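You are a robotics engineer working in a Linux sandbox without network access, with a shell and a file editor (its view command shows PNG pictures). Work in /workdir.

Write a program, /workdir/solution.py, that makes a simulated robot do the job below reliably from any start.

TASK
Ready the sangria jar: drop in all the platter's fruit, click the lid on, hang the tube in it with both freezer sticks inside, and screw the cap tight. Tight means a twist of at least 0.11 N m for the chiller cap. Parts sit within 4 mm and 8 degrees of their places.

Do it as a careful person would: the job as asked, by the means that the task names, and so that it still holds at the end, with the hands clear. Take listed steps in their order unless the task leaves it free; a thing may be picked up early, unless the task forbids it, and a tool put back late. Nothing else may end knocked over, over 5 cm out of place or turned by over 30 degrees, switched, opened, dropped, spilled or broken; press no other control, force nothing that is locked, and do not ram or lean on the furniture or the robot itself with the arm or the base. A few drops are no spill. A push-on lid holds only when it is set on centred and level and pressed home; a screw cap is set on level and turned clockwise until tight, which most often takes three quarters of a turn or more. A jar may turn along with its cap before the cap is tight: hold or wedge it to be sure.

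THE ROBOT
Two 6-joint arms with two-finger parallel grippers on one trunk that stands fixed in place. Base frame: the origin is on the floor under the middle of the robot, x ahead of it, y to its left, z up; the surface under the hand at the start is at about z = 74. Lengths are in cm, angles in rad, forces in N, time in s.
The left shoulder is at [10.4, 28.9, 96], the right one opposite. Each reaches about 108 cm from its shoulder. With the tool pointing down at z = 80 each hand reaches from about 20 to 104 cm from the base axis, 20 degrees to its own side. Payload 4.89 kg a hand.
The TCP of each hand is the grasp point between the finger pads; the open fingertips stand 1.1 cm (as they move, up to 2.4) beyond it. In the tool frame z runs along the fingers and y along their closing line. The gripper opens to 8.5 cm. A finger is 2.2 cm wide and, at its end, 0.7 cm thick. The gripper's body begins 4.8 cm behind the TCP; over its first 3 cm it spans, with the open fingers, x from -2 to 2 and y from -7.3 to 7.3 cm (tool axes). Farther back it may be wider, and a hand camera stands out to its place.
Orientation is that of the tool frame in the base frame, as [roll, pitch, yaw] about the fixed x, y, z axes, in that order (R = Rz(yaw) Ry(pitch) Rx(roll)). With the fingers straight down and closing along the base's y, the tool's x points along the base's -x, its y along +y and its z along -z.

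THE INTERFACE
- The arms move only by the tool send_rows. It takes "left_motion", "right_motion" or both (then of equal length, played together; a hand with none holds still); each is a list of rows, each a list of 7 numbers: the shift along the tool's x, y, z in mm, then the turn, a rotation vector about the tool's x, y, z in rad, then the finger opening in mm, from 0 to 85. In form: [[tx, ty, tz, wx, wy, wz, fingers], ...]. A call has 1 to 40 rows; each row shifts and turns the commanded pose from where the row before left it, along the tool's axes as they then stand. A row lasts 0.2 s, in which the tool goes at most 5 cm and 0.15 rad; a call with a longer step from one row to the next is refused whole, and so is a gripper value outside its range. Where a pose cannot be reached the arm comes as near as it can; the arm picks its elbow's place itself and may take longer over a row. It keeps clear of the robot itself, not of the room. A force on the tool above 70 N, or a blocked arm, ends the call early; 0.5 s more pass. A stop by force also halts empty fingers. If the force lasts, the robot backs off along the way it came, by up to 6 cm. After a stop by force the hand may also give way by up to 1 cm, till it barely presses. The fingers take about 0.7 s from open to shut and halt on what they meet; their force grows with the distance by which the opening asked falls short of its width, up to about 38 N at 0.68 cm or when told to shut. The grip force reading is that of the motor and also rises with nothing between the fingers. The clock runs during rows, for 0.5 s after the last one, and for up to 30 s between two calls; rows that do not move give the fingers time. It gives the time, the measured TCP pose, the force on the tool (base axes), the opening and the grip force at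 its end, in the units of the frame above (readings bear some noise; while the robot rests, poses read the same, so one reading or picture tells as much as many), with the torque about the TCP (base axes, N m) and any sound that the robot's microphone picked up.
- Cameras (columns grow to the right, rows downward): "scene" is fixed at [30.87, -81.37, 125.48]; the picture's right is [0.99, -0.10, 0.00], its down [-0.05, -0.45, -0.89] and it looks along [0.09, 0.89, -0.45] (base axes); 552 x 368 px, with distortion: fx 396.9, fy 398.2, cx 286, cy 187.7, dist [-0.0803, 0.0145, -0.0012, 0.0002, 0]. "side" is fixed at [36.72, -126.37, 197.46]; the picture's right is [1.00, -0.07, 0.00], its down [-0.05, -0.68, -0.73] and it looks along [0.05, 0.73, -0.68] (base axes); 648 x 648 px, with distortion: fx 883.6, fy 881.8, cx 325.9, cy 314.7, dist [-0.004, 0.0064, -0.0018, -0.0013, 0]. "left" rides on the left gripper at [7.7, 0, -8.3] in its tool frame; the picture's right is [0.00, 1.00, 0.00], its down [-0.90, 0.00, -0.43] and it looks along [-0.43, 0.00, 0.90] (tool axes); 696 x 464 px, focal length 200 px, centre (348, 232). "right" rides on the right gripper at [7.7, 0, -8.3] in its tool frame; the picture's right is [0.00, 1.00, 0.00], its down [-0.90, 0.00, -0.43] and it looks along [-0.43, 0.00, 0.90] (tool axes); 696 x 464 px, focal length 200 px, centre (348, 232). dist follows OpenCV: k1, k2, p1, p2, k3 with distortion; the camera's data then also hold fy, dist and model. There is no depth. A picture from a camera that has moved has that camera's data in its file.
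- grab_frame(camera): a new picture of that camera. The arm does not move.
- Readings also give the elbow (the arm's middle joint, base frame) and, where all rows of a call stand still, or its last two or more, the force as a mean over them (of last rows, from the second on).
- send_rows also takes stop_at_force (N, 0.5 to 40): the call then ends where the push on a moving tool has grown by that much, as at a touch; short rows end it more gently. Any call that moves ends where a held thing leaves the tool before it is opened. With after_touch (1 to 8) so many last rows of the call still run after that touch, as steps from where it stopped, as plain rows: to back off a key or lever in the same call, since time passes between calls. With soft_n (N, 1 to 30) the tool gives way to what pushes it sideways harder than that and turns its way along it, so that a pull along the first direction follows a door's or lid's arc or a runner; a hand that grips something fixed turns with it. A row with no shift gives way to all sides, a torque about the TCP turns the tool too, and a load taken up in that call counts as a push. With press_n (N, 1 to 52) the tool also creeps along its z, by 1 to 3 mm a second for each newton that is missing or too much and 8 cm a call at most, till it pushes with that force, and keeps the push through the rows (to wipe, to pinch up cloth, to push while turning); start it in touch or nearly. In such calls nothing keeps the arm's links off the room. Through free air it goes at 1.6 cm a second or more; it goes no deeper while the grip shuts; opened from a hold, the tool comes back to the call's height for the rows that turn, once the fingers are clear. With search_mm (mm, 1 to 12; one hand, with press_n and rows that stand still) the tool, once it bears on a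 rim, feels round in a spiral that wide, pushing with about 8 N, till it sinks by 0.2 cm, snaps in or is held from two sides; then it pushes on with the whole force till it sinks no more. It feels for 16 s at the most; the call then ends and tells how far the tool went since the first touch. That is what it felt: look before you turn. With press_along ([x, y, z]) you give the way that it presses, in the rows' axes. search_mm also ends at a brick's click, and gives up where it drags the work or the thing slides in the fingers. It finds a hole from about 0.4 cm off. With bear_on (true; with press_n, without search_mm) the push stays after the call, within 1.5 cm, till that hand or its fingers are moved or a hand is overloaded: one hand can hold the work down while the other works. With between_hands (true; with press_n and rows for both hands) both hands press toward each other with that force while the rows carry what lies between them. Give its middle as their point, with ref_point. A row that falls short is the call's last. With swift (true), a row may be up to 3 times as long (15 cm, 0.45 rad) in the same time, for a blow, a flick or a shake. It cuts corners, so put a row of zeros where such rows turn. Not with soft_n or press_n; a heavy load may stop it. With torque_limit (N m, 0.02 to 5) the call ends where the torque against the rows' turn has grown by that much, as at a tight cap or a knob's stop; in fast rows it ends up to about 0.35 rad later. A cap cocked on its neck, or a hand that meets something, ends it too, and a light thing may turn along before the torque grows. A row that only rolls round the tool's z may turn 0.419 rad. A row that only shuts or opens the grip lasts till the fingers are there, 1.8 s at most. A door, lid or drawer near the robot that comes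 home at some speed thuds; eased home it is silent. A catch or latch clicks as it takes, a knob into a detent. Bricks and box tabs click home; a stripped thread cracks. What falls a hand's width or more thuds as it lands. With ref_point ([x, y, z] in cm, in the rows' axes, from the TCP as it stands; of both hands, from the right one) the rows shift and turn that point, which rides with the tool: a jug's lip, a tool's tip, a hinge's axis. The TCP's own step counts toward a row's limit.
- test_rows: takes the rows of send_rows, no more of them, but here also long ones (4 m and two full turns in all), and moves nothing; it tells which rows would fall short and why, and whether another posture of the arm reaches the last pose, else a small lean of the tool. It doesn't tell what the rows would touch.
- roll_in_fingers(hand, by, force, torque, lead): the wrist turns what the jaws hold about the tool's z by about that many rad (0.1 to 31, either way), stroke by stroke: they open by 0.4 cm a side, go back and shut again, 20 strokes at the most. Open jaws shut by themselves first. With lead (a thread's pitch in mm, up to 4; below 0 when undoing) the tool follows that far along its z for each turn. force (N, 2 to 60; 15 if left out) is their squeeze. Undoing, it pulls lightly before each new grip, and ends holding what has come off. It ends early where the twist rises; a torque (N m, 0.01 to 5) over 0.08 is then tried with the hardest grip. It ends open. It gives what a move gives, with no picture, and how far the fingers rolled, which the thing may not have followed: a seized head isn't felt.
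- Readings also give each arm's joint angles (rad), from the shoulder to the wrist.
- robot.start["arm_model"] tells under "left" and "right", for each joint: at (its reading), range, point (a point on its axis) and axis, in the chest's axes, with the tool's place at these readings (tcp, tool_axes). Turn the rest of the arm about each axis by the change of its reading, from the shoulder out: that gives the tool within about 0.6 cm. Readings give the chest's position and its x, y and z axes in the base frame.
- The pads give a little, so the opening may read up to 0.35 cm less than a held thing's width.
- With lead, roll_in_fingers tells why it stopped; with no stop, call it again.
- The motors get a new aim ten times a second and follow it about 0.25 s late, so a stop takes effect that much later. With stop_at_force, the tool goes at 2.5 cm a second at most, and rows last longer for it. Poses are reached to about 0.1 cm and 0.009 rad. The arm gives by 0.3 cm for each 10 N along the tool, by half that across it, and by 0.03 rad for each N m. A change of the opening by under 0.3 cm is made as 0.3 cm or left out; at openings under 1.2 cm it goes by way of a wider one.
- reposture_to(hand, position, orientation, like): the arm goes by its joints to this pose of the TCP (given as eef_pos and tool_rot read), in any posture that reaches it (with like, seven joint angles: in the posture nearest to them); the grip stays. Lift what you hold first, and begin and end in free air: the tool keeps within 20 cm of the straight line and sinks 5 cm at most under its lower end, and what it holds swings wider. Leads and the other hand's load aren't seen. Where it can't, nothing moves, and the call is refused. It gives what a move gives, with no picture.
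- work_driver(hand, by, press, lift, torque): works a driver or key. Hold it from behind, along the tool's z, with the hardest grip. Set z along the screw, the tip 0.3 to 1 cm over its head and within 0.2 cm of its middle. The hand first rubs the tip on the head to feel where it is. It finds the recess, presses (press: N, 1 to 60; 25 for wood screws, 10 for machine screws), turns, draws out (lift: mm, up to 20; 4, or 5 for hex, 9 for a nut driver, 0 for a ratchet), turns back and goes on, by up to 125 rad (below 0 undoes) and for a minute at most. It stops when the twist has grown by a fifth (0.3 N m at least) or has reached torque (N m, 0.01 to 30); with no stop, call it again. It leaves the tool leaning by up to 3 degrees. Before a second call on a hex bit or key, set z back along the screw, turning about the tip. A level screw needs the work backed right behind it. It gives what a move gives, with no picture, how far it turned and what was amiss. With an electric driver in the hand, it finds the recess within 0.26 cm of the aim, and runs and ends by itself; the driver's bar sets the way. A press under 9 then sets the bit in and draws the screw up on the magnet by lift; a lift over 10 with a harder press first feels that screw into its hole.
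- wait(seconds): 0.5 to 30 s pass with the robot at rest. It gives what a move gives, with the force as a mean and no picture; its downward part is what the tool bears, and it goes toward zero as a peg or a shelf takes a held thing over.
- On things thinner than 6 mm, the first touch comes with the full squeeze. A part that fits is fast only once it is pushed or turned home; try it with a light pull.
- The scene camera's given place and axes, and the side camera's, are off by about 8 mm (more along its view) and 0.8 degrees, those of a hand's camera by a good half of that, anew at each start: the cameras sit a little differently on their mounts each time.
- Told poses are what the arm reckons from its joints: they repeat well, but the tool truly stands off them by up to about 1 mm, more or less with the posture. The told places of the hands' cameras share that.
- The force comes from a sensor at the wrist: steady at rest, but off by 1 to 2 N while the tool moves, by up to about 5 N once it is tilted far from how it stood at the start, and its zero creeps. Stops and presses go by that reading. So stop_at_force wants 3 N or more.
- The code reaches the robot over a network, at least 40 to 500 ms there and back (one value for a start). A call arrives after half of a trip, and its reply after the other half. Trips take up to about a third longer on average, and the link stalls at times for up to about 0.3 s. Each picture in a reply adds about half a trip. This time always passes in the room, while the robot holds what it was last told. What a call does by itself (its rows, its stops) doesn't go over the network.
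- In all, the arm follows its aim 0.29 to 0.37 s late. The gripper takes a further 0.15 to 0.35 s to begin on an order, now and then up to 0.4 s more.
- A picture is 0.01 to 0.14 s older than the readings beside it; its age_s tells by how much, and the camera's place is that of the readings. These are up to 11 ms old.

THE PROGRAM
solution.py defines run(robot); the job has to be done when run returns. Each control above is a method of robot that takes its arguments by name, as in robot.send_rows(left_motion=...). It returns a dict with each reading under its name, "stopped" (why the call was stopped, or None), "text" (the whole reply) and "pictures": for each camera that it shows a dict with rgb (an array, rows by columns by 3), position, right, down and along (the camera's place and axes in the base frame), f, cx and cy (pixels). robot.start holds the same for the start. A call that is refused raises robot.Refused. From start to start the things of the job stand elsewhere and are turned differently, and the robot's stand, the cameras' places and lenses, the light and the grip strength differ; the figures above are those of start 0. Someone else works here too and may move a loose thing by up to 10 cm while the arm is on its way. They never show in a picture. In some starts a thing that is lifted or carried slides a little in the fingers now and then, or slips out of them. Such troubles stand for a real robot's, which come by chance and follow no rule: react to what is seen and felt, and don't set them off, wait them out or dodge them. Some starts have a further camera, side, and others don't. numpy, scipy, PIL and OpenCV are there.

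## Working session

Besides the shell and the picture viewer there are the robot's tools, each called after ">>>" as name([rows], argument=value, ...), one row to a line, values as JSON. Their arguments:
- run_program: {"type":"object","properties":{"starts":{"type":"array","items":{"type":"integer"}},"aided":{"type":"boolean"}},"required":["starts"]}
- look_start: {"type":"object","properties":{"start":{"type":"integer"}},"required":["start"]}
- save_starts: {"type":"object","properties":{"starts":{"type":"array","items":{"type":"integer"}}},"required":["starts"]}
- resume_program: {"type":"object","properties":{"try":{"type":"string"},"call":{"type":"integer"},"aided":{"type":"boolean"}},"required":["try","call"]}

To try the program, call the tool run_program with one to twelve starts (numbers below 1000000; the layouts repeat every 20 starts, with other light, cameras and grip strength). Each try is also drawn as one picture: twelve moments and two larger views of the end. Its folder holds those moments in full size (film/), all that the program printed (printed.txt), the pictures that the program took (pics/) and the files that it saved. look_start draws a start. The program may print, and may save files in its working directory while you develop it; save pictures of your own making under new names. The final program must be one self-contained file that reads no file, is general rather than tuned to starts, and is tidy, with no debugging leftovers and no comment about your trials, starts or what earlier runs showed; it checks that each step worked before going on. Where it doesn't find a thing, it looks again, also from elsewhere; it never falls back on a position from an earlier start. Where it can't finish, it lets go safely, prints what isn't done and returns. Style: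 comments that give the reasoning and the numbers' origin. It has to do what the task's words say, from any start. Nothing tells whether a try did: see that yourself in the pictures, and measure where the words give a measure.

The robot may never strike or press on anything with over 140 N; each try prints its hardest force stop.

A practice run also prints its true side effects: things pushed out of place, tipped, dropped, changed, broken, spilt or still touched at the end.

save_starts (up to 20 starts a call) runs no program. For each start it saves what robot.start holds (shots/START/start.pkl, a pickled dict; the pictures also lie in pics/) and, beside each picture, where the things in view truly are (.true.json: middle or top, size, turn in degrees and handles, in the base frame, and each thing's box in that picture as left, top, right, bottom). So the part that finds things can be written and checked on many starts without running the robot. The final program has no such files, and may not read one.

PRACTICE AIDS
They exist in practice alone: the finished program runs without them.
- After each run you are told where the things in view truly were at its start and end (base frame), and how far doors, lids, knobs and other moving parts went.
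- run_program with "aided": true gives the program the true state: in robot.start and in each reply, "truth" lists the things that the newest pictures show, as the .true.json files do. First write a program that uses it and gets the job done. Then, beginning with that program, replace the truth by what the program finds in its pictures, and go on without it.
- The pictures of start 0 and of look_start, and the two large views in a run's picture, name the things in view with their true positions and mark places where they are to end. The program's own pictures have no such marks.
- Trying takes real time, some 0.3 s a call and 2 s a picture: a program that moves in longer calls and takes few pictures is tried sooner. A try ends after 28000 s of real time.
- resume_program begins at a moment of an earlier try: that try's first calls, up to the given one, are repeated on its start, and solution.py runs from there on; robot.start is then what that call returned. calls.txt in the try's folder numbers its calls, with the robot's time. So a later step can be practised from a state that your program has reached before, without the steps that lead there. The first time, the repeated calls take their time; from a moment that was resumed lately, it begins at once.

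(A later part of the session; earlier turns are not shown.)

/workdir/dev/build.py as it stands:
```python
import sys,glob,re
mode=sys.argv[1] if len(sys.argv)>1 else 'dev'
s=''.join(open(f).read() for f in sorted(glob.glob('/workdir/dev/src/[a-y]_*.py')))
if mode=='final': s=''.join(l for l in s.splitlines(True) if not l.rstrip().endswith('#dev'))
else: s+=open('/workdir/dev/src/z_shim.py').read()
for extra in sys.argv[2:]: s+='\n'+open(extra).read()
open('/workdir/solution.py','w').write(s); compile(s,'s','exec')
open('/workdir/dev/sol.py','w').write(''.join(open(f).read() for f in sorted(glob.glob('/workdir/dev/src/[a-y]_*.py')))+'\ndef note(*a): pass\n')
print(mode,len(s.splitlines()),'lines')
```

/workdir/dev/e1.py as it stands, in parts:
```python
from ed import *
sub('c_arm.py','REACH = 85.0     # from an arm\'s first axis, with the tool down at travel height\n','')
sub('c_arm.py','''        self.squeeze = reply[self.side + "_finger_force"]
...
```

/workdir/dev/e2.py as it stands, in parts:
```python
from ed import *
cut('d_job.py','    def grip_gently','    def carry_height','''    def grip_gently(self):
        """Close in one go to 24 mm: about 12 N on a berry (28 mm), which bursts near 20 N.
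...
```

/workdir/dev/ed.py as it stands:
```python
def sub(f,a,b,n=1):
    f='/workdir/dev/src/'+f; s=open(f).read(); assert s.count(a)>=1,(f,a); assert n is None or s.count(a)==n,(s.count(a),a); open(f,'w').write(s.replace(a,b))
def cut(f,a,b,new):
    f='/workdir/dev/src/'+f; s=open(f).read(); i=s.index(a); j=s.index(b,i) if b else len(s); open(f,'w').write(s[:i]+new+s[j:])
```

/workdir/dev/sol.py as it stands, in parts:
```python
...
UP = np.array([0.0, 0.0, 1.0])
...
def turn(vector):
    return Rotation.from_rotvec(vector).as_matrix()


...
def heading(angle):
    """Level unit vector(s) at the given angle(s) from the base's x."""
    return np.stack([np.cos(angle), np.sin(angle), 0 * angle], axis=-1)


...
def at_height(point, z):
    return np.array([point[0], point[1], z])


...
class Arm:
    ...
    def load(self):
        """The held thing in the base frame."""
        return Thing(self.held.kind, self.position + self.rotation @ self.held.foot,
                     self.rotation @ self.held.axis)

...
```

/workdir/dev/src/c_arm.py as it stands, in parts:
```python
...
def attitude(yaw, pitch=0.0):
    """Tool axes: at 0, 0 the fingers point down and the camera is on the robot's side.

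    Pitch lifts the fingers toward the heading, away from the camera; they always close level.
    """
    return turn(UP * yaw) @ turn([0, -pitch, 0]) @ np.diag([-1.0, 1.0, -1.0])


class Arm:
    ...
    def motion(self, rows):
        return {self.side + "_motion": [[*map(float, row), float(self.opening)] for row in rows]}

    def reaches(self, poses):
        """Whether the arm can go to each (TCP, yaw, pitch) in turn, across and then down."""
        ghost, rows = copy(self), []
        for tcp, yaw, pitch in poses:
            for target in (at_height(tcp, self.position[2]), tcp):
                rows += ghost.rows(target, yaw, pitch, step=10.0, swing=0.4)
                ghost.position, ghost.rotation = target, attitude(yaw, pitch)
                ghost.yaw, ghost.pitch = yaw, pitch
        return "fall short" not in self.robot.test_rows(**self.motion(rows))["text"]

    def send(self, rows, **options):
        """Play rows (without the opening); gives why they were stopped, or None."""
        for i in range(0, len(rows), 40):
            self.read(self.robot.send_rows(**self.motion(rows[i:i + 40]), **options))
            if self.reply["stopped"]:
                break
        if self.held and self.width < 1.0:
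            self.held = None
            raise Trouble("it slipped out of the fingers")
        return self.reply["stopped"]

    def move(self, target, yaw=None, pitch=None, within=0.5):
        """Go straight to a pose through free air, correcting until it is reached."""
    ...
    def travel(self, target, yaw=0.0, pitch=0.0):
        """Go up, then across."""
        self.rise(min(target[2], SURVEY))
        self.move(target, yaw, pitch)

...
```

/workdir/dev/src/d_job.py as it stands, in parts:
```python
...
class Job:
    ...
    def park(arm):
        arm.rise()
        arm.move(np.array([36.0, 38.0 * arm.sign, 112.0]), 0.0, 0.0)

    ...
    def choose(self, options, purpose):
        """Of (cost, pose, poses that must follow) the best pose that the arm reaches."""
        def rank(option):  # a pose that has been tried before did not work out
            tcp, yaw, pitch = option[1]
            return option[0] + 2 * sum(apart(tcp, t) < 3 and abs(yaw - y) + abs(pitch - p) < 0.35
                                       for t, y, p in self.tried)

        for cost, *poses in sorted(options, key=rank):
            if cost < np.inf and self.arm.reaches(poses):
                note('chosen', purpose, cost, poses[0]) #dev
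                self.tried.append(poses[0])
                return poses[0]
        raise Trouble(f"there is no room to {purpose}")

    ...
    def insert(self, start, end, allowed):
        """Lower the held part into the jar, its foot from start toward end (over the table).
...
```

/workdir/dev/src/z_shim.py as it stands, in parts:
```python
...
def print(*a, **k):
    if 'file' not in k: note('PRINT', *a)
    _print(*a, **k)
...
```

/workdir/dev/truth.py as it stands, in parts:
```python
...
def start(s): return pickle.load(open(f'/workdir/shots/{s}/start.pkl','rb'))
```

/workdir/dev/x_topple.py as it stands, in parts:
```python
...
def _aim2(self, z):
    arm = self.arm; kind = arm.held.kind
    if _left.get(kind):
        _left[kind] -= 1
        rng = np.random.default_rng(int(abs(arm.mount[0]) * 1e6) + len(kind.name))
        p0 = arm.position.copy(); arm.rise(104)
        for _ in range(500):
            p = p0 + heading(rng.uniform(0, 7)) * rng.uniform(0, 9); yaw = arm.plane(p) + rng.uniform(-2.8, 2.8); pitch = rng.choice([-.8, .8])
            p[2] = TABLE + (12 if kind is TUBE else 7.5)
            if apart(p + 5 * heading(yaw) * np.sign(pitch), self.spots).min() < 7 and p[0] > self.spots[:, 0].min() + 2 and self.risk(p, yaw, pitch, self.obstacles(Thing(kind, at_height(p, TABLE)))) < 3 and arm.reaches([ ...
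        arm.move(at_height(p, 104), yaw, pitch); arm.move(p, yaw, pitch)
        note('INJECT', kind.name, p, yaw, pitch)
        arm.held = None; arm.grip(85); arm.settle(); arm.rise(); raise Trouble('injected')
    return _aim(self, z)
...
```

>>> run_program(starts=[24,25,26,27,28,29,30,31,32,33,34,35])

```text
start 24: the program ran to its end; ended at 1544 s after 873 calls; force stops 0; side effects: none; picture: runs/028_start24/film.png
truly, at the start (base frame, cm): sangria jar middle [55.1, -7.1, 83.0], turned 50.0 degrees; orange chunk middle [51.2, 39.0, 75.7], turned -131.0 degrees; orange chunk middle [59.4, 26.5, 75.7], turned 111.0 degrees; orange chunk middle [65.3, 33.4, 75.7], turned -120.0 degrees; apple chunk middle [52.0, 33.0, 75.7], turned 87.0 degrees; apple chunk middle [58.2, 39.8, 75.7], turned 70.0 degrees; small strawberry middle [52.5, 25.9, 75.9], turned -161.0 degrees; small strawberry middle [58.7, 32.9, 75.9], turned -91.0 degrees; small strawberry middle [64.8, 40.9, 75.9], turned 48.0 degrees; chiller tube middle [36.9, 5.5, 79.3], turned 7.0 degrees; freezer stick middle [50.8, -20.8, 76.4], turned 109.0 degrees; freezer stick middle [59.6, -31.3, 76.4], turned 32.0 degrees; jar lid middle [38.9, -8.3, 75.6], turned 92.0 degrees; chiller cap middle [40.6, -22.5, 75.4], turned 70.0 degrees; fruit platter middle [58.6, 33.2, 74.7], turned -88.0 degrees; leaflet middle [79.3, -12.7, 87.3], turned -89.0 degrees
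truly, at the end (base frame, cm): sangria jar middle [55.3, -6.6, 83.0], turned 42.0 degrees; orange chunk middle [59.5, -7.6, 76.7], turned -73.0 degrees; orange chunk middle [54.3, -8.8, 76.0], turned 121.0 degrees; orange chunk middle [52.4, -9.9, 78.0], turned -2.0 degrees; apple chunk middle [58.8, -5.5, 75.8], turned 89.0 degrees; apple chunk middle [56.8, -7.4, 77.2], turned -15.0 degrees; small strawberry middle [57.8, -10.0, 76.2], turned 142.0 degrees; small strawberry middle [54.6, -5.5, 76.2], turned -151.0 degrees; small strawberry middle [51.5, -6.7, 76.1], turned -113.0 degrees; chiller tube middle [55.3, -6.6, 90.5], turned -95.0 degrees; freezer stick middle [55.3, -6.6, 88.0], turned 4.0 degrees; freezer stick middle [55.3, -6.7, 92.8], turned -135.0 degrees; jar lid middle [55.3, -6.6, 92.8], turned -3.0 degrees; chiller cap middle [55.3, -6.6, 94.7], turned -31.0 degrees; spritzer glass middle [38.5, -52.5, 78.2], turned -90.0 degrees; spritzer glass middle [49.5, -52.5, 78.2], turned -90.0 degrees
trying again: the cap is not tight
trying again: the cap is not tight
trying again: the cap is not tight
trying again: the cap is not tight
trying again: the cap is not tight
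trying again: the cap is not tight
trying again: the cap is not tight
trying again: the cap is not tight
not done: tightening the cap

start 25: the program ran to its end; ended at 1511 s after 861 calls; force stops 0; side effects: none; picture: runs/028_start25/film.png
truly, at the start (base frame, cm): sangria jar middle [46.3, 6.4, 83.0], turned 179.0 degrees; orange chunk middle [36.2, 35.8, 75.7], turned -111.0 degrees; orange chunk middle [48.2, 27.0, 75.7], turned 131.0 degrees; orange chunk middle [51.4, 35.5, 75.7], turned -100.0 degrees; apple chunk middle [39.0, 30.5, 75.7], turned 107.0 degrees; apple chunk middle [42.4, 39.0, 75.7], turned 91.0 degrees; small strawberry middle [41.9, 24.0, 75.9], turned -140.0 degrees; small strawberry middle [45.3, 32.7, 75.9], turned -70.0 degrees; small strawberry middle [48.2, 42.4, 75.9], turned 69.0 degrees; chiller tube middle [41.4, -17.6, 79.3], turned 9.0 degrees; freezer stick middle [28.5, -8.7, 76.4], turned 157.0 degrees; freezer stick middle [33.7, -31.6, 76.4], turned -22.0 degrees; jar lid middle [31.4, 5.3, 75.6], turned -161.0 degrees; chiller cap middle [57.2, -8.1, 75.4], turned -72.0 degrees; fruit platter middle [45.2, 33.0, 74.7], turned -67.0 degrees; leaflet middle [74.3, -5.4, 87.3], turned -89.0 degrees
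truly, at the end (base frame, cm): sangria jar middle [46.6, 6.8, 83.0], turned -176.0 degrees; orange chunk middle [44.7, 10.6, 78.6], turned -72.0 degrees; orange chunk middle [42.8, 5.7, 76.1], turned 22.0 degrees; orange chunk middle [45.0, 7.6, 76.1], turned -148.0 degrees; apple chunk middle [50.1, 4.6, 75.8], turned 53.0 degrees; apple chunk middle [45.2, 3.8, 76.0], turned 46.0 degrees; small strawberry middle [45.2, 10.8, 76.2], turned 122.0 degrees; small strawberry middle [48.6, 7.1, 76.2], turned -87.0 degrees; small strawberry middle [47.8, 2.6, 76.2], turned -59.0 degrees; chiller tube middle [46.6, 6.7, 90.5], turned 34.0 degrees; freezer stick middle [46.6, 6.8, 88.0], turned 177.0 degrees; freezer stick middle [46.5, 6.6, 92.8], turned -21.0 degrees; jar lid middle [46.6, 6.8, 92.8], turned -141.0 degrees; chiller cap middle [46.6, 6.8, 94.7], turned -129.0 degrees; spritzer glass middle [33.5, -52.5, 78.2], turned -90.0 degrees; spritzer glass middle [44.5, -52.5, 78.2], turned -90.0 degrees
trying again: the cap is not tight
trying again: the cap is not tight
trying again: the cap is not tight
trying again: the cap is not tight
trying again: the cap is not tight
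trying again: the cap is not tight
trying again: the cap is not tight
trying again: the cap is not tight
not done: tightening the cap

start 26: the program ran to its end; ended at 1631 s after 864 calls; force stops 0; side effects: none; picture: runs/028_start26/film.png
truly, at the start (base frame, cm): sangria jar middle [50.3, -4.3, 83.0], turned -121.0 degrees; orange chunk middle [45.5, 31.2, 75.7], turned -148.0 degrees; orange chunk middle [49.7, 16.8, 75.7], turned 94.0 degrees; orange chunk middle [57.4, 21.7, 75.7], turned -137.0 degrees; apple chunk middle [44.5, 25.2, 75.7], turned 70.0 degrees; apple chunk middle [52.5, 29.9, 75.7], turned 53.0 degrees; small strawberry middle [43.0, 18.3, 75.9], turned -178.0 degrees; small strawberry middle [50.9, 23.2, 75.9], turned -107.0 degrees; small strawberry middle [59.1, 29.1, 75.9], turned 31.0 degrees; chiller tube middle [64.2, -0.1, 79.3], turned 123.0 degrees; freezer stick middle [65.1, -6.3, 76.4], turned 124.0 degrees; freezer stick middle [36.8, 5.4, 76.4], turned -108.0 degrees; jar lid middle [61.3, -32.1, 75.6], turned 80.0 degrees; chiller cap middle [46.0, -21.7, 75.4], turned -119.0 degrees; fruit platter middle [51.0, 23.5, 74.7], turned -105.0 degrees; leaflet middle [78.9, -9.0, 87.3], turned -90.0 degrees
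truly, at the end (base frame, cm): sangria jar middle [50.8, -4.1, 83.0], turned -121.0 degrees; orange chunk middle [47.0, -3.1, 76.1], turned -131.0 degrees; orange chunk middle [48.6, -0.5, 76.0], turned -35.0 degrees; orange chunk middle [53.9, -6.7, 75.8], turned -35.0 degrees; apple chunk middle [54.4, -3.5, 75.8], turned 131.0 degrees; apple chunk middle [51.0, -6.2, 76.0], turned -6.0 degrees; small strawberry middle [47.7, -7.0, 76.1], turned 113.0 degrees; small strawberry middle [51.9, -0.1, 76.1], turned 94.0 degrees; small strawberry middle [50.9, -2.8, 76.2], turned -67.0 degrees; chiller tube middle [50.8, -4.1, 90.5], turned 22.0 degrees; freezer stick middle [50.8, -4.1, 92.8], turned -5.0 degrees; freezer stick middle [50.8, -4.1, 88.0], turned 152.0 degrees; jar lid middle [50.8, -4.1, 92.8], turned 45.0 degrees; chiller cap middle [50.8, -4.1, 94.7], turned 137.0 degrees; spritzer glass middle [38.5, -57.5, 78.2], turned -90.0 degrees; spritzer glass middle [49.5, -57.5, 78.2], turned -90.0 degrees
trying again: the cap is not tight
trying again: the cap is not tight
trying again: the cap is not tight
trying again: the cap is not tight
trying again: the cap is not tight
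trying again: the cap is not tight
trying again: the cap is not tight
trying again: the cap is not tight
not done: tightening the cap

start 27: the program ran to its end; ended at 1795 s after 862 calls; force stops 0; side effects: none; picture: runs/028_start27/film.png
truly, at the start (base frame, cm): sangria jar middle [55.2, 5.7, 83.0], turned 115.0 degrees; orange chunk middle [50.7, 39.8, 75.7], turned -144.0 degrees; orange chunk middle [56.0, 25.8, 75.7], turned 99.0 degrees; orange chunk middle [63.3, 31.3, 75.7], turned -132.0 degrees; apple chunk middle [50.2, 33.8, 75.7], turned 74.0 degrees; apple chunk middle [57.7, 39.1, 75.7], turned 58.0 degrees; small strawberry middle [49.1, 26.8, 75.9], turned -173.0 degrees; small strawberry middle [56.7, 32.2, 75.9], turned -103.0 degrees; small strawberry middle [64.4, 38.7, 75.9], turned 36.0 degrees; chiller tube middle [65.6, -31.3, 79.3], turned 179.0 degrees; freezer stick middle [56.3, -15.3, 76.4], turned -153.0 degrees; freezer stick middle [69.3, 3.1, 76.4], turned -118.0 degrees; jar lid middle [39.7, 4.2, 75.6], turned -3.0 degrees; chiller cap middle [45.0, -23.0, 75.4], turned -104.0 degrees; fruit platter middle [56.7, 32.5, 74.7], turned -100.0 degrees; leaflet middle [83.6, -11.0, 87.3], turned -91.0 degrees
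truly, at the end (base frame, cm): sangria jar middle [55.5, 6.1, 83.0], turned 113.0 degrees; orange chunk middle [52.6, 3.5, 76.0], turned -146.0 degrees; orange chunk middle [59.2, 4.3, 75.8], turned 64.0 degrees; orange chunk middle [57.7, 9.1, 75.8], turned -129.0 degrees; apple chunk middle [51.6, 7.5, 76.0], turned 93.0 degrees; apple chunk middle [54.9, 6.6, 75.8], turned 25.0 degrees; small strawberry middle [55.9, 3.6, 76.2], turned 111.0 degrees; small strawberry middle [54.7, 9.7, 76.1], turned 169.0 degrees; small strawberry middle [59.4, 7.1, 76.1], turned -118.0 degrees; chiller tube middle [55.5, 6.0, 90.5], turned 121.0 degrees; freezer stick middle [55.4, 6.0, 88.0], turned 165.0 degrees; freezer stick middle [55.6, 5.9, 92.8], turned 162.0 degrees; jar lid middle [55.5, 6.1, 92.8], turned 18.0 degrees; chiller cap middle [55.5, 6.1, 94.7], turned -167.0 degrees; spritzer glass middle [43.5, -52.5, 78.2], turned -90.0 degrees; spritzer glass middle [54.5, -52.5, 78.2], turned -90.0 degrees
trying again: the cap is not tight
trying again: the cap is not tight
trying again: the cap is not tight
trying again: the cap is not tight
trying again: the cap is not tight
trying again: the cap is not tight
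trying again: the cap is not tight
trying again: the cap is not tight
not done: tightening the cap

start 28: the program ran to its end; ended at 1055 s after 493 calls; force stops 0; side effects: none; picture: runs/028_start28/film.png
truly, at the start (base frame, cm): sangria jar middle [57.3, 5.1, 83.0], turned -125.0 degrees; orange chunk middle [37.0, 39.8, 75.7], turned -138.0 degrees; orange chunk middle [43.7, 26.4, 75.7], turned 104.0 degrees; orange chunk middle [50.4, 32.6, 75.7], turned -127.0 degrees; apple chunk middle [37.1, 33.8, 75.7], turned 80.0 degrees; apple chunk middle [44.0, 39.8, 75.7], turned 63.0 degrees; small strawberry middle [36.8, 26.7, 75.9], turned -167.0 degrees; small strawberry middle [43.7, 32.9, 75.9], turned -97.0 degrees; small strawberry middle [50.7, 40.1, 75.9], turned 42.0 degrees; chiller tube middle [34.5, -0.8, 79.3], turned 114.0 degrees; freezer stick middle [45.0, -22.2, 76.4], turned 52.0 degrees; freezer stick middle [40.8, 1.7, 76.4], turned 38.0 degrees; jar lid middle [39.4, -12.1, 75.6], turned -80.0 degrees; chiller cap middle [35.2, -24.1, 75.4], turned 61.0 degrees; leaflet middle [78.9, -4.0, 87.3], turned -90.0 degrees; fruit platter middle [43.7, 33.2, 74.7], turned -95.0 degrees
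truly, at the end (base frame, cm): sangria jar middle [57.4, 5.0, 83.0], turned -116.0 degrees; orange chunk middle [53.3, 3.5, 78.2], turned -80.0 degrees; orange chunk middle [57.3, 1.2, 76.1], turned 170.0 degrees; orange chunk middle [57.0, 8.8, 76.1], turned -163.0 degrees; apple chunk middle [58.1, 3.9, 76.0], turned 67.0 degrees; apple chunk middle [55.2, 1.8, 76.6], turned 71.0 degrees; small strawberry middle [53.2, 4.8, 76.1], turned 90.0 degrees; small strawberry middle [60.9, 3.1, 76.1], turned -108.0 degrees; small strawberry middle [54.1, 7.8, 76.2], turned 167.0 degrees; chiller tube middle [57.4, 4.9, 90.5], turned 150.0 degrees; freezer stick middle [57.5, 5.0, 92.8], turned 99.0 degrees; freezer stick middle [57.4, 5.0, 88.0], turned 55.0 degrees; jar lid middle [57.4, 5.0, 92.8], turned -38.0 degrees; chiller cap middle [57.4, 5.0, 94.7], turned -178.0 degrees; spritzer glass middle [38.5, -52.5, 78.2], turned -90.0 degrees; fruit platter middle [43.7, 33.2, 74.7], turned -95.0 degrees
trying again: the cap is not tight
the jar is ready

start 29: the program ran to its end; ended at 1028 s after 506 calls; force stops 0; side effects: none; picture: runs/028_start29/film.png
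truly, at the start (base frame, cm): sangria jar middle [40.2, -13.2, 83.0], turned -114.0 degrees; orange chunk middle [45.7, 30.4, 75.7], turned -130.0 degrees; orange chunk middle [54.1, 18.0, 75.7], turned 112.0 degrees; orange chunk middle [59.9, 25.0, 75.7], turned -119.0 degrees; apple chunk middle [46.6, 24.4, 75.7], turned 88.0 degrees; apple chunk middle [52.7, 31.3, 75.7], turned 71.0 degrees; small strawberry middle [47.2, 17.3, 75.9], turned -160.0 degrees; small strawberry middle [53.3, 24.4, 75.9], turned -90.0 degrees; small strawberry middle [59.3, 32.5, 75.9], turned 49.0 degrees; chiller tube middle [65.2, -13.9, 79.3], turned -112.0 degrees; freezer stick middle [36.6, -30.5, 76.4], turned 105.0 degrees; freezer stick middle [56.4, 5.4, 76.4], turned -21.0 degrees; jar lid middle [59.1, -29.8, 75.6], turned 123.0 degrees; chiller cap middle [55.7, -1.6, 75.4], turned -93.0 degrees; fruit platter middle [53.2, 24.7, 74.7], turned -87.0 degrees
truly, at the end (base frame, cm): sangria jar middle [40.2, -13.2, 83.0], turned -111.0 degrees; orange chunk middle [41.6, -9.2, 76.0], turned -69.0 degrees; orange chunk middle [40.0, -17.2, 76.4], turned 29.0 degrees; orange chunk middle [36.3, -12.9, 76.0], turned -151.0 degrees; apple chunk middle [37.9, -10.0, 76.1], turned 28.0 degrees; apple chunk middle [37.4, -15.9, 75.8], turned -126.0 degrees; small strawberry middle [43.7, -15.6, 76.1], turned -126.0 degrees; small strawberry middle [41.2, -13.8, 76.2], turned -146.0 degrees; small strawberry middle [43.9, -11.7, 76.1], turned 159.0 degrees; chiller tube middle [40.2, -13.1, 90.5], turned -121.0 degrees; freezer stick middle [40.2, -13.1, 88.0], turned 120.0 degrees; freezer stick middle [40.1, -13.1, 92.8], turned -101.0 degrees; jar lid middle [40.2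, -13.2, 92.8], turned 131.0 degrees; chiller cap middle [40.2, -13.2, 94.7], turned -147.0 degrees; spritzer glass middle [43.5, -57.5, 78.2], turned -90.0 degrees; fruit platter middle [53.2, 24.7, 74.7], turned -87.0 degrees
trying again: it slipped out of the fingers
the jar is ready

start 30: the program ran to its end; ended at 697 s after 427 calls; force stops 0; side effects: none; picture: runs/028_start30/film.png
truly, at the start (base frame, cm): sangria jar middle [49.8, -4.8, 83.0], turned 177.0 degrees; orange chunk middle [45.6, 33.3, 75.7], turned -121.0 degrees; orange chunk middle [55.9, 22.4, 75.7], turned 121.0 degrees; orange chunk middle [60.5, 30.3, 75.7], turned -110.0 degrees; apple chunk middle [47.5, 27.5, 75.7], turned 97.0 degrees; apple chunk middle [52.4, 35.3, 75.7], turned 80.0 degrees; small strawberry middle [49.2, 20.6, 75.9], turned -151.0 degrees; small strawberry middle [54.1, 28.6, 75.9], turned -80.0 degrees; small strawberry middle [58.7, 37.5, 75.9], turned 58.0 degrees; chiller tube middle [57.3, -29.6, 79.3], turned -67.0 degrees; freezer stick middle [38.4, -7.8, 76.4], turned 115.0 degrees; freezer stick middle [43.7, -32.2, 76.4], turned 100.0 degrees; jar lid middle [41.2, -20.2, 75.6], turned 157.0 degrees; chiller cap middle [38.6, -1.8, 75.4], turned -3.0 degrees; fruit platter middle [54.0, 28.9, 74.7], turned -78.0 degrees; leaflet middle [78.2, -10.7, 87.3], turned -93.0 degrees
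truly, at the end (base frame, cm): sangria jar middle [49.8, -4.8, 83.0], turned 179.0 degrees; orange chunk middle [49.3, -6.3, 76.0], turned -57.0 degrees; orange chunk middle [53.3, -3.8, 76.1], turned -22.0 degrees; orange chunk middle [52.9, -7.2, 76.5], turned -156.0 degrees; apple chunk middle [48.7, -3.4, 76.0], turned -53.0 degrees; apple chunk middle [50.4, -1.4, 76.1], turned -41.0 degrees; small strawberry middle [46.5, -2.3, 76.2], turned -163.0 degrees; small strawberry middle [46.7, -7.4, 76.1], turned -89.0 degrees; small strawberry middle [48.1, -6.9, 78.7], turned 24.0 degrees; chiller tube middle [49.8, -4.9, 90.5], turned -106.0 degrees; freezer stick middle [49.7, -4.8, 92.8], turned 18.0 degrees; freezer stick middle [49.7, -4.9, 88.0], turned 1.0 degrees; jar lid middle [49.8, -4.9, 92.8], turned 117.0 degrees; chiller cap middle [49.8, -4.9, 94.7], turned 1.0 degrees; spritzer glass middle [38.5, -57.5, 78.2], turned -90.0 degrees; spritzer glass middle [49.5, -57.5, 78.2], turned -90.0 degrees
the jar is ready

start 31: the program ran to its end; ended at 1667 s after 903 calls; force stops 0; side effects: none; picture: runs/028_start31/film.png
truly, at the start (base frame, cm): sangria jar middle [72.4, 0.4, 83.0], turned -113.0 degrees; orange chunk middle [57.7, 33.5, 75.7], turned -114.0 degrees; orange chunk middle [69.2, 23.9, 75.7], turned 128.0 degrees; orange chunk middle [72.8, 32.3, 75.7], turned -103.0 degrees; apple chunk middle [60.2, 28.0, 75.7], turned 104.0 degrees; apple chunk middle [64.1, 36.3, 75.7], turned 87.0 degrees; small strawberry middle [62.7, 21.3, 75.9], turned -144.0 degrees; small strawberry middle [66.6, 29.8, 75.9], turned -73.0 degrees; small strawberry middle [70.1, 39.3, 75.9], turned 65.0 degrees; chiller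 tube middle [52.5, -27.7, 79.3], turned -156.0 degrees; freezer stick middle [53.0, -19.1, 76.4], turned -2.0 degrees; freezer stick middle [85.0, -32.3, 76.4], turned 95.0 degrees; jar lid middle [55.4, -7.6, 75.6], turned 37.0 degrees; chiller cap middle [79.6, -17.3, 75.4], turned 104.0 degrees; fruit platter middle [66.5, 30.1, 74.7], turned -71.0 degrees
truly, at the end (base frame, cm): sangria jar middle [73.1, 0.3, 83.0], turned 134.0 degrees; orange chunk middle [71.7, -3.5, 76.1], turned 158.0 degrees; orange chunk middle [76.9, 0.6, 76.1], turned -75.0 degrees; orange chunk middle [75.5, 3.7, 75.8], turned 140.0 degrees; apple chunk middle [74.1, -1.5, 76.1], turned -50.0 degrees; apple chunk middle [71.1, 0.4, 76.1], turned 41.0 degrees; small strawberry middle [69.6, -2.1, 76.2], turned 78.0 degrees; small strawberry middle [70.2, 3.1, 76.1], turned 80.0 degrees; small strawberry middle [73.5, 1.8, 76.2], turned -147.0 degrees; chiller tube middle [73.1, 0.4, 90.5], turned 91.0 degrees; freezer stick middle [73.1, 0.4, 88.0], turned -114.0 degrees; freezer stick middle [73.1, 0.5, 92.8], turned -174.0 degrees; jar lid middle [73.1, 0.3, 92.8], turned -70.0 degrees; chiller cap middle [73.1, 0.3, 94.7], turned -110.0 degrees; spritzer glass middle [58.5, -52.5, 78.2], turned -90.0 degrees
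trying again: the cap is not tight
trying again: the cap is not tight
trying again: the cap is not tight
trying again: the cap is not tight
trying again: the cap is not tight
trying again: the cap is not tight
trying again: the cap is not tight
trying again: the cap is not tight
not done: tightening the cap

start 32: the program ran to its end; ended at 763 s after 432 calls; force stops 0; side effects: none; picture: runs/028_start32/film.png
truly, at the start (base frame, cm): sangria jar middle [43.3, 1.8, 83.0], turned -70.0 degrees; orange chunk middle [34.5, 31.1, 75.7], turned -121.0 degrees; orange chunk middle [44.8, 20.2, 75.7], turned 121.0 degrees; orange chunk middle [49.4, 28.1, 75.7], turned -110.0 degrees; apple chunk middle [36.3, 25.3, 75.7], turned 97.0 degrees; apple chunk middle [41.2, 33.1, 75.7], turned 81.0 degrees; small strawberry middle [38.1, 18.4, 75.9], turned -150.0 degrees; small strawberry middle [42.9, 26.4, 75.9], turned -80.0 degrees; small strawberry middle [47.5, 35.4, 75.9], turned 59.0 degrees; chiller tube middle [32.1, -23.0, 79.3], turned 50.0 degrees; freezer stick middle [56.5, 0.1, 76.4], turned -176.0 degrees; freezer stick middle [33.2, -14.2, 76.4], turned 110.0 degrees; jar lid middle [45.0, -20.2, 75.6], turned -53.0 degrees; chiller cap middle [30.3, 2.1, 75.4], turned 100.0 degrees; leaflet middle [72.7, -14.9, 87.3], turned -94.0 degrees; fruit platter middle [42.9, 26.7, 74.7], turned -77.0 degrees
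truly, at the end (base frame, cm): sangria jar middle [43.4, 1.9, 83.0], turned -69.0 degrees; orange chunk middle [44.3, 5.1, 76.1], turned 14.0 degrees; orange chunk middle [40.7, -1.3, 78.4], turned -2.0 degrees; apple chunk middle [40.0, -0.4, 76.1], turned -59.0 degrees; apple chunk middle [43.8, 0.2, 76.0], turned 53.0 degrees; small strawberry middle [46.4, 2.1, 76.2], turned -119.0 degrees; small strawberry middle [41.8, 3.0, 76.2], turned -106.0 degrees; small strawberry middle [46.0, -1.4, 76.3], turned -90.0 degrees; chiller tube middle [43.3, 1.9, 90.5], turned 13.0 degrees; freezer stick middle [43.4, 2.0, 92.8], turned 114.0 degrees; freezer stick middle [43.3, 1.9, 88.0], turned 65.0 degrees; jar lid middle [43.4, 1.9, 92.8], turned -88.0 degrees; chiller cap middle [43.4, 1.9, 94.7], turned 56.0 degrees; fruit platter middle [42.9, 26.7, 74.7], turned -77.0 degrees; spritzer glass middle [33.5, -57.5, 78.2], turned -90.0 degrees; spritzer glass middle [44.5, -57.5, 78.2], turned -90.0 degrees
the jar is ready

start 33: the program ran to its end; ended at 704 s after 427 calls; force stops 0; side effects: none; picture: runs/028_start33/film.png
truly, at the start (base frame, cm): sangria jar middle [54.1, 0.7, 83.0], turned -43.0 degrees; orange chunk middle [54.9, 38.1, 75.7], turned -133.0 degrees; orange chunk middle [62.8, 25.3, 75.7], turned 109.0 degrees; orange chunk middle [68.9, 32.1, 75.7], turned -122.0 degrees; apple chunk middle [55.5, 32.1, 75.7], turned 85.0 degrees; apple chunk middle [61.9, 38.7, 75.7], turned 68.0 degrees; small strawberry middle [55.8, 25.0, 75.9], turned -163.0 degrees; small strawberry middle [62.2, 31.8, 75.9], turned -92.0 degrees; small strawberry middle [68.6, 39.6, 75.9], turned 47.0 degrees; chiller tube middle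 [50.4, -28.4, 79.3], turned 149.0 degrees; freezer stick middle [36.2, -15.8, 76.4], turned 127.0 degrees; freezer stick middle [58.4, -27.8, 76.4], turned 33.0 degrees; jar lid middle [34.6, -3.7, 75.6], turned -72.0 degrees; chiller cap middle [37.7, 9.9, 75.4], turned -102.0 degrees; fruit platter middle [62.2, 32.1, 74.7], turned -90.0 degrees; leaflet middle [77.4, -8.2, 87.3], turned -92.0 degrees
truly, at the end (base frame, cm): sangria jar middle [54.1, 0.7, 83.0], turned -42.0 degrees; orange chunk middle [52.5, 3.6, 75.8], turned -49.0 degrees; orange chunk middle [50.9, -1.8, 75.8], turned -57.0 degrees; orange chunk middle [53.7, -0.2, 76.1], turned -122.0 degrees; apple chunk middle [50.2, 0.6, 76.7], turned -48.0 degrees; apple chunk middle [54.2, 1.8, 76.5], turned 45.0 degrees; small strawberry middle [56.7, 2.5, 76.2], turned -77.0 degrees; small strawberry middle [56.2, -3.1, 76.2], turned 138.0 degrees; small strawberry middle [53.5, -3.2, 76.4], turned -112.0 degrees; chiller tube middle [54.2, 0.7, 90.5], turned 105.0 degrees; freezer stick middle [54.1, 0.7, 88.0], turned 75.0 degrees; freezer stick middle [54.3, 0.7, 92.8], turned 37.0 degrees; jar lid middle [54.2, 0.7, 92.8], turned -34.0 degrees; chiller cap middle [54.2, 0.7, 94.7], turned -153.0 degrees; spritzer glass middle [38.5, -52.5, 78.2], turned -90.0 degrees; spritzer glass middle [49.5, -52.5, 78.2], turned -90.0 degrees
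the jar is ready

start 34: the program ran to its end; ended at 1665 s after 867 calls; force stops 0; side effects: none; picture: runs/028_start34/film.png
truly, at the start (base frame, cm): sangria jar middle [49.3, 13.3, 83.0], turned 86.0 degrees; orange chunk middle [38.9, 43.2, 75.7], turned -126.0 degrees; orange chunk middle [48.2, 31.5, 75.7], turned 116.0 degrees; orange chunk middle [53.5, 38.9, 75.7], turned -115.0 degrees; apple chunk middle [40.2, 37.3, 75.7], turned 92.0 degrees; apple chunk middle [45.8, 44.7, 75.7], turned 75.0 degrees; small strawberry middle [41.4, 30.3, 75.9], turned -155.0 degrees; small strawberry middle [46.9, 37.8, 75.9], turned -85.0 degrees; small strawberry middle [52.2, 46.4, 75.9], turned 54.0 degrees; chiller tube middle [55.2, -19.3, 79.3], turned 69.0 degrees; freezer stick middle [28.7, 23.8, 76.4], turned -96.0 degrees; freezer stick middle [28.6, -23.1, 76.4], turned 45.0 degrees; jar lid middle [38.2, -3.4, 75.6], turned 52.0 degrees; chiller cap middle [35.5, -16.4, 75.4], turned -17.0 degrees; leaflet middle [72.7, -6.0, 87.3], turned -89.0 degrees; fruit platter middle [46.8, 38.1, 74.7], turned -82.0 degrees
truly, at the end (base frame, cm): sangria jar middle [49.8, 13.1, 83.0], turned 114.0 degrees; orange chunk middle [52.9, 16.1, 76.4], turned -126.0 degrees; orange chunk middle [48.8, 17.1, 75.8], turned -168.0 degrees; orange chunk middle [51.0, 9.1, 76.0], turned 19.0 degrees; apple chunk middle [51.2, 13.4, 75.8], turned 61.0 degrees; apple chunk middle [49.8, 11.7, 77.5], turned 25.0 degrees; small strawberry middle [47.3, 9.7, 76.2], turned 110.0 degrees; small strawberry middle [48.2, 13.6, 76.2], turned -5.0 degrees; small strawberry middle [46.3, 15.4, 76.2], turned 25.0 degrees; chiller tube middle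 [49.8, 13.0, 90.5], turned 14.0 degrees; freezer stick middle [49.8, 13.1, 92.8], turned -83.0 degrees; freezer stick middle [49.9, 13.1, 88.0], turned 35.0 degrees; jar lid middle [49.8, 13.1, 92.8], turned 75.0 degrees; chiller cap middle [49.8, 13.1, 94.7], turned -4.0 degrees; spritzer glass middle [33.5, -47.5, 78.2], turned -90.0 degrees; spritzer glass middle [44.5, -47.5, 78.2], turned -90.0 degrees
trying again: the cap is not tight
trying again: the cap is not tight
trying again: the cap is not tight
trying again: the cap is not tight
trying again: the cap is not tight
trying again: the cap is not tight
trying again: the cap is not tight
trying again: the cap is not tight
not done: tightening the cap

start 35: the program ran to its end; ended at 1624 s after 878 calls; force stops 0; side effects: none; picture: runs/028_start35/film.png
truly, at the start (base frame, cm): sangria jar middle [44.2, -5.2, 83.0], turned -179.0 degrees; orange chunk middle [33.7, 29.6, 75.7], turned -142.0 degrees; orange chunk middle [39.5, 15.8, 75.7], turned 100.0 degrees; orange chunk middle [46.6, 21.5, 75.7], turned -131.0 degrees; apple chunk middle [33.4, 23.5, 75.7], turned 76.0 degrees; apple chunk middle [40.7, 29.1, 75.7], turned 60.0 degrees; small strawberry middle [32.6, 16.5, 75.9], turned -171.0 degrees; small strawberry middle [39.9, 22.2, 75.9], turned -101.0 degrees; small strawberry middle [47.4, 29.0, 75.9], turned 38.0 degrees; chiller tube middle [48.3, -33.5, 79.3], turned -22.0 degrees; freezer stick middle [42.3, -15.8, 76.4], turned 41.0 degrees; freezer stick middle [45.6, -25.6, 76.4], turned -78.0 degrees; jar lid middle [30.3, -11.8, 75.6], turned -171.0 degrees; chiller cap middle [38.2, -37.6, 75.4], turned 91.0 degrees; leaflet middle [71.2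, -18.5, 87.3], turned -82.0 degrees; fruit platter middle [40.0, 22.5, 74.7], turned -98.0 degrees
truly, at the end (base frame, cm): sangria jar middle [44.3, -4.8, 83.0], turned 180.0 degrees; orange chunk middle [43.0, -5.8, 77.1], turned -152.0 degrees; orange chunk middle [44.2, -0.8, 75.8], turned -93.0 degrees; orange chunk middle [42.5, -3.7, 76.1], turned 87.0 degrees; apple chunk middle [41.0, -7.1, 75.8], turned -72.0 degrees; apple chunk middle [45.7, -5.0, 76.1], turned -15.0 degrees; small strawberry middle [44.3, -8.5, 76.2], turned 84.0 degrees; small strawberry middle [48.4, -5.7, 76.1], turned -93.0 degrees; small strawberry middle [47.0, -1.9, 76.1], turned -55.0 degrees; chiller tube middle [44.2, -4.8, 90.5], turned -82.0 degrees; freezer stick middle [44.2, -4.8, 92.8], turned -80.0 degrees; freezer stick middle [44.3, -4.9, 88.0], turned -148.0 degrees; jar lid middle [44.3, -4.8, 92.8], turned -161.0 degrees; chiller cap middle [44.3, -4.8, 94.7], turned 71.0 degrees; spritzer glass middle [33.5, -57.5, 78.2], turned -90.0 degrees; fruit platter middle [40.0, 22.5, 74.7], turned -98.0 degrees
trying again: the cap is not tight
trying again: the cap is not tight
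trying again: the cap is not tight
trying again: the cap is not tight
trying again: the cap is not tight
trying again: the cap is not tight
trying again: the cap is not tight
trying again: the cap is not tight
not done: tightening the cap
```

```bash
cd /workdir; for s in 24 25 26 27 28 29 30 31 32 33 34 35; do echo "$s: $(grep -h ' twist ' runs/028_start$s/log.txt | awk '{printf "%s ", $3}')"; done; n=$(grep -n " twist " runs/028_start24/log.txt | head -1 | cut -d: -f1); sed -n "$((n-19)),$((n+6))p" runs/028_start24/log.txt | cut -c1-150 | sed 's/persist.screw_cap/sc/; s/\[-\?3.1[0-9]*, -\?0.0[0-9]*,//'
```

```text
24: 0.15 0.14 0.05 0.15 0.14 0.15 0.16 0.12 
25: 0.16 0.18 0.18 0.15 -0.02 0.14 0.14 0.15 
26: 0.16 0.19 0.17 0.19 0.16 0.19 0.20 0.18 
27: 0.14 0.15 -0.02 0.00 -0.01 0.12 0.13 -0.01 
28: 0.18 0.21 
29: 0.21 
30: 0.22 
31: 0.18 0.14 0.16 0.15 0.12 0.16 0.18 0.19 
32: 0.22 
33: 0.34 
34: 0.16 0.16 0.15 0.14 0.14 0.16 0.15 0.18 
35: 0.17 0.14 0.15 0.11 0.13 0.13 0.16 0.02 
715   > #410 screw_cap.stroke.grip r [55.11, -7.06, 96.51]  1.52] w 6.71 0.10 F [0.6, 0.3, -0.4] M -0.01  
722   > #411 screw_cap.stroke.move r [55.08, -7.07, 96.05]  -0.75] w 6.71 0.00 F [0.6, 0.0, -0.4] M -0.03  
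723   > #412 screw_cap.stroke.move r [55.16, -7.11, 96.54]  -0.752] w 6.71 0.10 F [0.7, 0.4, -0.7] M -0.02  
724   > #413 screw_cap.stroke.move r [55.16, -7.11, 96.55]  -0.761] w 6.71 0.00 F [0.3, 0.6, -0.8] M -0.02  
726   > #414 screw_cap.stroke.grip r [55.16, -7.12, 96.56]  -0.761] w 5.20 27.20 F [0.2, 0.7, -0.7] M -0.02  
728   > #415 sc.stroke r [55.12, -7.12, 96.46]  -1.459] w 5.11 26.10 F [0.7, 0.0, -0.7] M -0.11  STOP stopped in row 9 (r
728 stroke 1 stopped in row 9 (right hand): the torque grew by the amount asked; the commanded pose is now the measured one [55.12 -7.12 96.46] 1.30 -
730   > #416 run.sc r [55.13, -7.11, 96.46]  -1.461] w 5.11 26.00 F [-2.2, -1.3, 14.8] M 0.07  
732   > #417 run.sc r [55.13, -7.11, 96.45]  -1.476] w 5.11 25.90 F [-2.1, -1.0, 14.6] M 0.08  
733   > #418 run.sc r [55.13, -7.11, 96.45]  -1.491] w 5.11 26.60 F [-2.1, -1.1, 14.9] M 0.10  
735   > #419 run.sc r [55.13, -7.11, 96.45]  -1.506] w 5.11 26.50 F [-2.5, -1.7, 15.0] M 0.13  
736   > #420 run.sc r [55.13, -7.1, 96.45]  -1.52] w 5.11 26.30 F [-2.0, -1.5, 14.6] M 0.14  
738   > #421 run.sc r [55.13, -7.1, 96.45]  -1.534] w 5.11 26.10 F [-2.1, -1.6, 15.0] M 0.12  
740   > #422 run.sc r [55.14, -7.1, 96.45]  -1.548] w 5.11 26.30 F [-1.6, -2.0, 15.1] M 0.12  
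741   > #423 run.sc r [55.14, -7.1, 96.45]  -1.567] w 5.11 26.50 F [-1.2, -1.5, 14.4] M 0.13  
743   > #424 run.sc r [55.14, -7.1, 96.45]  -1.581] w 5.11 25.90 F [-2.7, -0.9, 14.6] M 0.13  
744   > #425 run.sc r [55.14, -7.1, 96.45]  -1.593] w 5.11 26.00 F [-1.7, -1.8, 14.9] M 0.13  
746   > #426 run.sc r [55.14, -7.1, 96.45]  -1.613] w 5.11 26.30 F [-2.1, -1.6, 14.9] M 0.14  
748   > #427 run.sc r [55.14, -7.1, 96.45]  -1.625] w 5.11 26.40 F [-1.4, -1.3, 12.6] M 0.15  
748 twist 0.15 [55.14 -7.1  96.45] 12.60
749   > #428 screw_cap.release.grip r [55.13, -7.09, 96.45]  -1.625] w 6.64 0.00 F [0.8, 0.7, -0.7] M -0.02  
751   > #429 travel.rise.move r [55.13, -7.08, 101.39]  -1.634] w 6.64 0.00 F [0.6, 0.3, -0.4] M -0.02  
752   > #430 travel.rise.move r [55.17, -7.16, 101.99]  -1.625] w 6.64 0.10 F [0.6, 0.7, -0.6] M -0.02  
756   > #431 inspect_jar.travel.move r [59.9, -12.11, 102.04]  2.33] w 6.64 0.00 F [0.1, 0.6, -0.2] M 0.00  
757   > pic 87 inspect_jar
757    locate lid 1.00 1.00 [55.14 -7.06 91.2 ]
```

```bash
cd /workdir/dev; cat > x_twist.py <<'E'
def _run(robot):
    def yaws():
        T = robot.grab_frame(camera='scene')['truth']
        return {t['name'].split()[-1]: t['yaw'] for t in T if t['name'].split()[-1] in ('jar', 'lid', 'tube', 'cap')}
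    side = 'right' if robot.start['right_finger_force'] > 5 else 'left'
    def go(rows, **k):
        r = robot.send_rows(**{side + '_motion': [[*map(float, x), 0.] for x in rows]}, **k)
        return r[side + '_moment'][2], r[side + '_wrist_force'][2], round(np.degrees(r[side + '_tool_rot'][2]), 1), bool(r['stopped']), r.get('heard')
    Z = [0] * 6
    print(yaws())
    print('stroke', go([[0, 0, 0, 0, 0, 0.1]] * 40, press_n=10, torque_limit=0.2), yaws())
    for p in (15, 25, 35):
        go([Z] * 6, press_n=p)
        print(p, [go([[0, 0, 0, 0, 0, 0.03]] + [Z] * 3, press_n=p)[:2] for _ in range(7)], go([Z] * 3, press_n=p), yaws())
E
python - <<'E'
import pickle,glob
d=pickle.load(open(glob.glob('/workdir/shots/*/start.pkl')[0],'rb'))
E
python build.py dev x_twist.py; grep "stroke.grip" ../runs/028_start27/log.txt | sed -n 8p | cut -c1-140;  grep "stroke.grip" ../runs/028_start31/log.txt | sed -n 8p | cut -c1-140
```

```text
dev 1325 lines
860   > #417 screw_cap.stroke.grip r [55.23, 5.76, 96.4] [-3.14, 0.0, -0.576] w 5.12 22.70 F [0.2, -0.6, -0.6] M -0.02  
736   > #418 screw_cap.stroke.grip r [72.45, 0.37, 96.57] [-3.141, 0.0, -0.754] w 5.21 27.50 F [0.3, 1.3, -0.1] M 0.00  
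```

>>> resume_program(try="028_start24", call=414, aided=true)

```text
start 24: the program ran to its end; ended at 773 s after 33 calls; force stops 0; side effects: sg lid is still touched; sg cap is still touched; picture: runs/029_start24/film.png
truly, at the start (base frame, cm): sangria jar middle [55.1, -7.1, 83.0], turned 50.0 degrees; orange chunk middle [51.2, 39.0, 75.7], turned -131.0 degrees; orange chunk middle [59.4, 26.5, 75.7], turned 111.0 degrees; orange chunk middle [65.3, 33.4, 75.7], turned -120.0 degrees; apple chunk middle [52.0, 33.0, 75.7], turned 87.0 degrees; apple chunk middle [58.2, 39.8, 75.7], turned 70.0 degrees; small strawberry middle [52.5, 25.9, 75.9], turned -161.0 degrees; small strawberry middle [58.7, 32.9, 75.9], turned -91.0 degrees; small strawberry middle [64.8, 40.9, 75.9], turned 48.0 degrees; chiller tube middle [36.9, 5.5, 79.3], turned 7.0 degrees; freezer stick middle [50.8, -20.8, 76.4], turned 109.0 degrees; freezer stick middle [59.6, -31.3, 76.4], turned 32.0 degrees; jar lid middle [38.9, -8.3, 75.6], turned 92.0 degrees; chiller cap middle [40.6, -22.5, 75.4], turned 70.0 degrees; fruit platter middle [58.6, 33.2, 74.7], turned -88.0 degrees; leaflet middle [79.3, -12.7, 87.3], turned -89.0 degrees
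truly, at the end (base frame, cm): sangria jar middle [55.2, -7.1, 83.0], turned 49.0 degrees; orange chunk middle [59.4, -7.5, 76.9], turned -50.0 degrees; orange chunk middle [54.7, -9.4, 76.0], turned 126.0 degrees; orange chunk middle [53.0, -11.0, 78.1], turned -5.0 degrees; apple chunk middle [58.9, -5.8, 75.8], turned 103.0 degrees; apple chunk middle [56.9, -7.7, 77.7], turned 5.0 degrees; small strawberry middle [58.3, -10.0, 76.2], turned 151.0 degrees; small strawberry middle [54.5, -6.2, 76.2], turned -144.0 degrees; small strawberry middle [51.5, -7.7, 76.1], turned -105.0 degrees; chiller tube middle [55.2, -7.1, 90.5], turned -70.0 degrees; freezer stick middle [55.3, -7.0, 88.0], turned 29.0 degrees; freezer stick middle [55.3, -7.2, 92.8], turned -111.0 degrees; jar lid middle [55.2, -7.1, 92.8], turned 18.0 degrees; chiller cap middle [55.2, -7.1, 94.7], turned -13.0 degrees; leaflet middle [79.3, -12.7, 87.3], turned -89.0 degrees; fruit platter middle [58.6, 33.2, 74.7], turned -88.0 degrees
{'jar': 50.0, 'tube': -42.0, 'lid': 46.0, 'cap': 58.0}
stroke (-0.13, -0.1, np.float64(-84.2), True, None) {'jar': 50.0, 'tube': -42.0, 'lid': 46.0, 'cap': 21.0}
15 [(0.08, 15.2), (0.13, 15.4), (0.13, 13.2), (0.14, 14.9), (0.14, 15.8), (0.17, 14.9), (0.15, 14.7)] (0.11, 14.9, np.float64(-95.1), False, None) {'jar': 50.0, 'tube': -49.0, 'lid': 40.0, 'cap': 10.0}
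25 [(0.14, 23.8), (0.16, 24.1), (0.16, 25.3), (0.16, 25.9), (0.16, 23.7), (0.16, 25.7), (0.15, 23.9)] (0.15, 24.2, np.float64(-107.0), False, None) {'jar': 50.0, 'tube': -59.0, 'lid': 29.0, 'cap': -2.0}
35 [(0.14, 30.0), (0.17, 34.1), (0.17, 34.1), (0.17, 36.3), (0.17, 34.2), (0.18, 34.0), (0.18, 34.5)] (0.17, 34.3, np.float64(-118.7), False, None) {'jar': 49.0, 'tube': -70.0, 'lid': 18.0, 'cap': -13.0}
```

```bash
cd /workdir/dev; cat > /tmp/e5.py <<'E'
import sys; sys.path.insert(0,'/workdir/dev')
from ed import *
cut('c_arm.py','    def reaches(self','    def send(','''    def reaches(self, path):
        """Whether the arm can go straight to each (TCP, yaw, pitch) in turn."""
        ghost, rows = copy(self), []
        for tcp, yaw, pitch in path:
            rows += ghost.rows(tcp, yaw, pitch, step=10.0, swing=0.4)
            ghost.position, ghost.yaw, ghost.pitch = tcp, yaw, pitch
            ghost.rotation = attitude(yaw, pitch)
        return "fall short" not in self.robot.test_rows(**self.motion(rows))["text"]

''')
sub('d_job.py','''            if cost < np.inf and self.arm.reaches(poses):
''','''            if cost < np.inf and self.arm.reaches([
                    (at_height(tcp, z), yaw, pitch) for tcp, yaw, pitch in poses
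                    for z in (self.arm.position[2], tcp[2])]):
''')
E
python /tmp/e5.py; sed -i 's/arm.reaches(\[(p, yaw, pitch)\])/arm.reaches([(at_height(p, 104), yaw, pitch), (p, yaw, pitch)])/' x_topple.py
cat > x_scan.py <<'E'
def _run(robot):
    job = Job(robot); job.park(job.left); job.park(job.right)
    arm, h = job.right, job.left
    for jx, jy in ((27, 0), (32, 12), (32, -14), (40, 18), (45, -20), (55, 0), (60, 20), (72, 0), (72, -16)):
        jar = np.array([jx, jy, 74.])
        try: arm.travel(at_height(jar, 104), -1.2 + np.pi); arm.move(at_height(jar, 97))
        except Trouble as e: print(jx, jy, e); continue
        out = []
        for pitch in (1.0, 1.2):
            s = ''
            for yaw in np.arange(-2.0, -0.3, 0.2):
                R = attitude(yaw, pitch); tip = R @ [1.1, 0, 2.4]
                tcp = at_height(jar - 4.35 * heading(yaw), 92.4) - tip
                s += '#' if h.reaches([(tcp - 8 * heading(yaw) + 4 * UP, yaw, pitch), (tcp + 1.5 * UP, yaw, pitch), (tcp - .5 * UP, yaw, pitch)]) else '.'
            out.append(s)
        print(jx, jy, out)
E
python build.py dev x_scan.py
```

```text
dev 1328 lines
```

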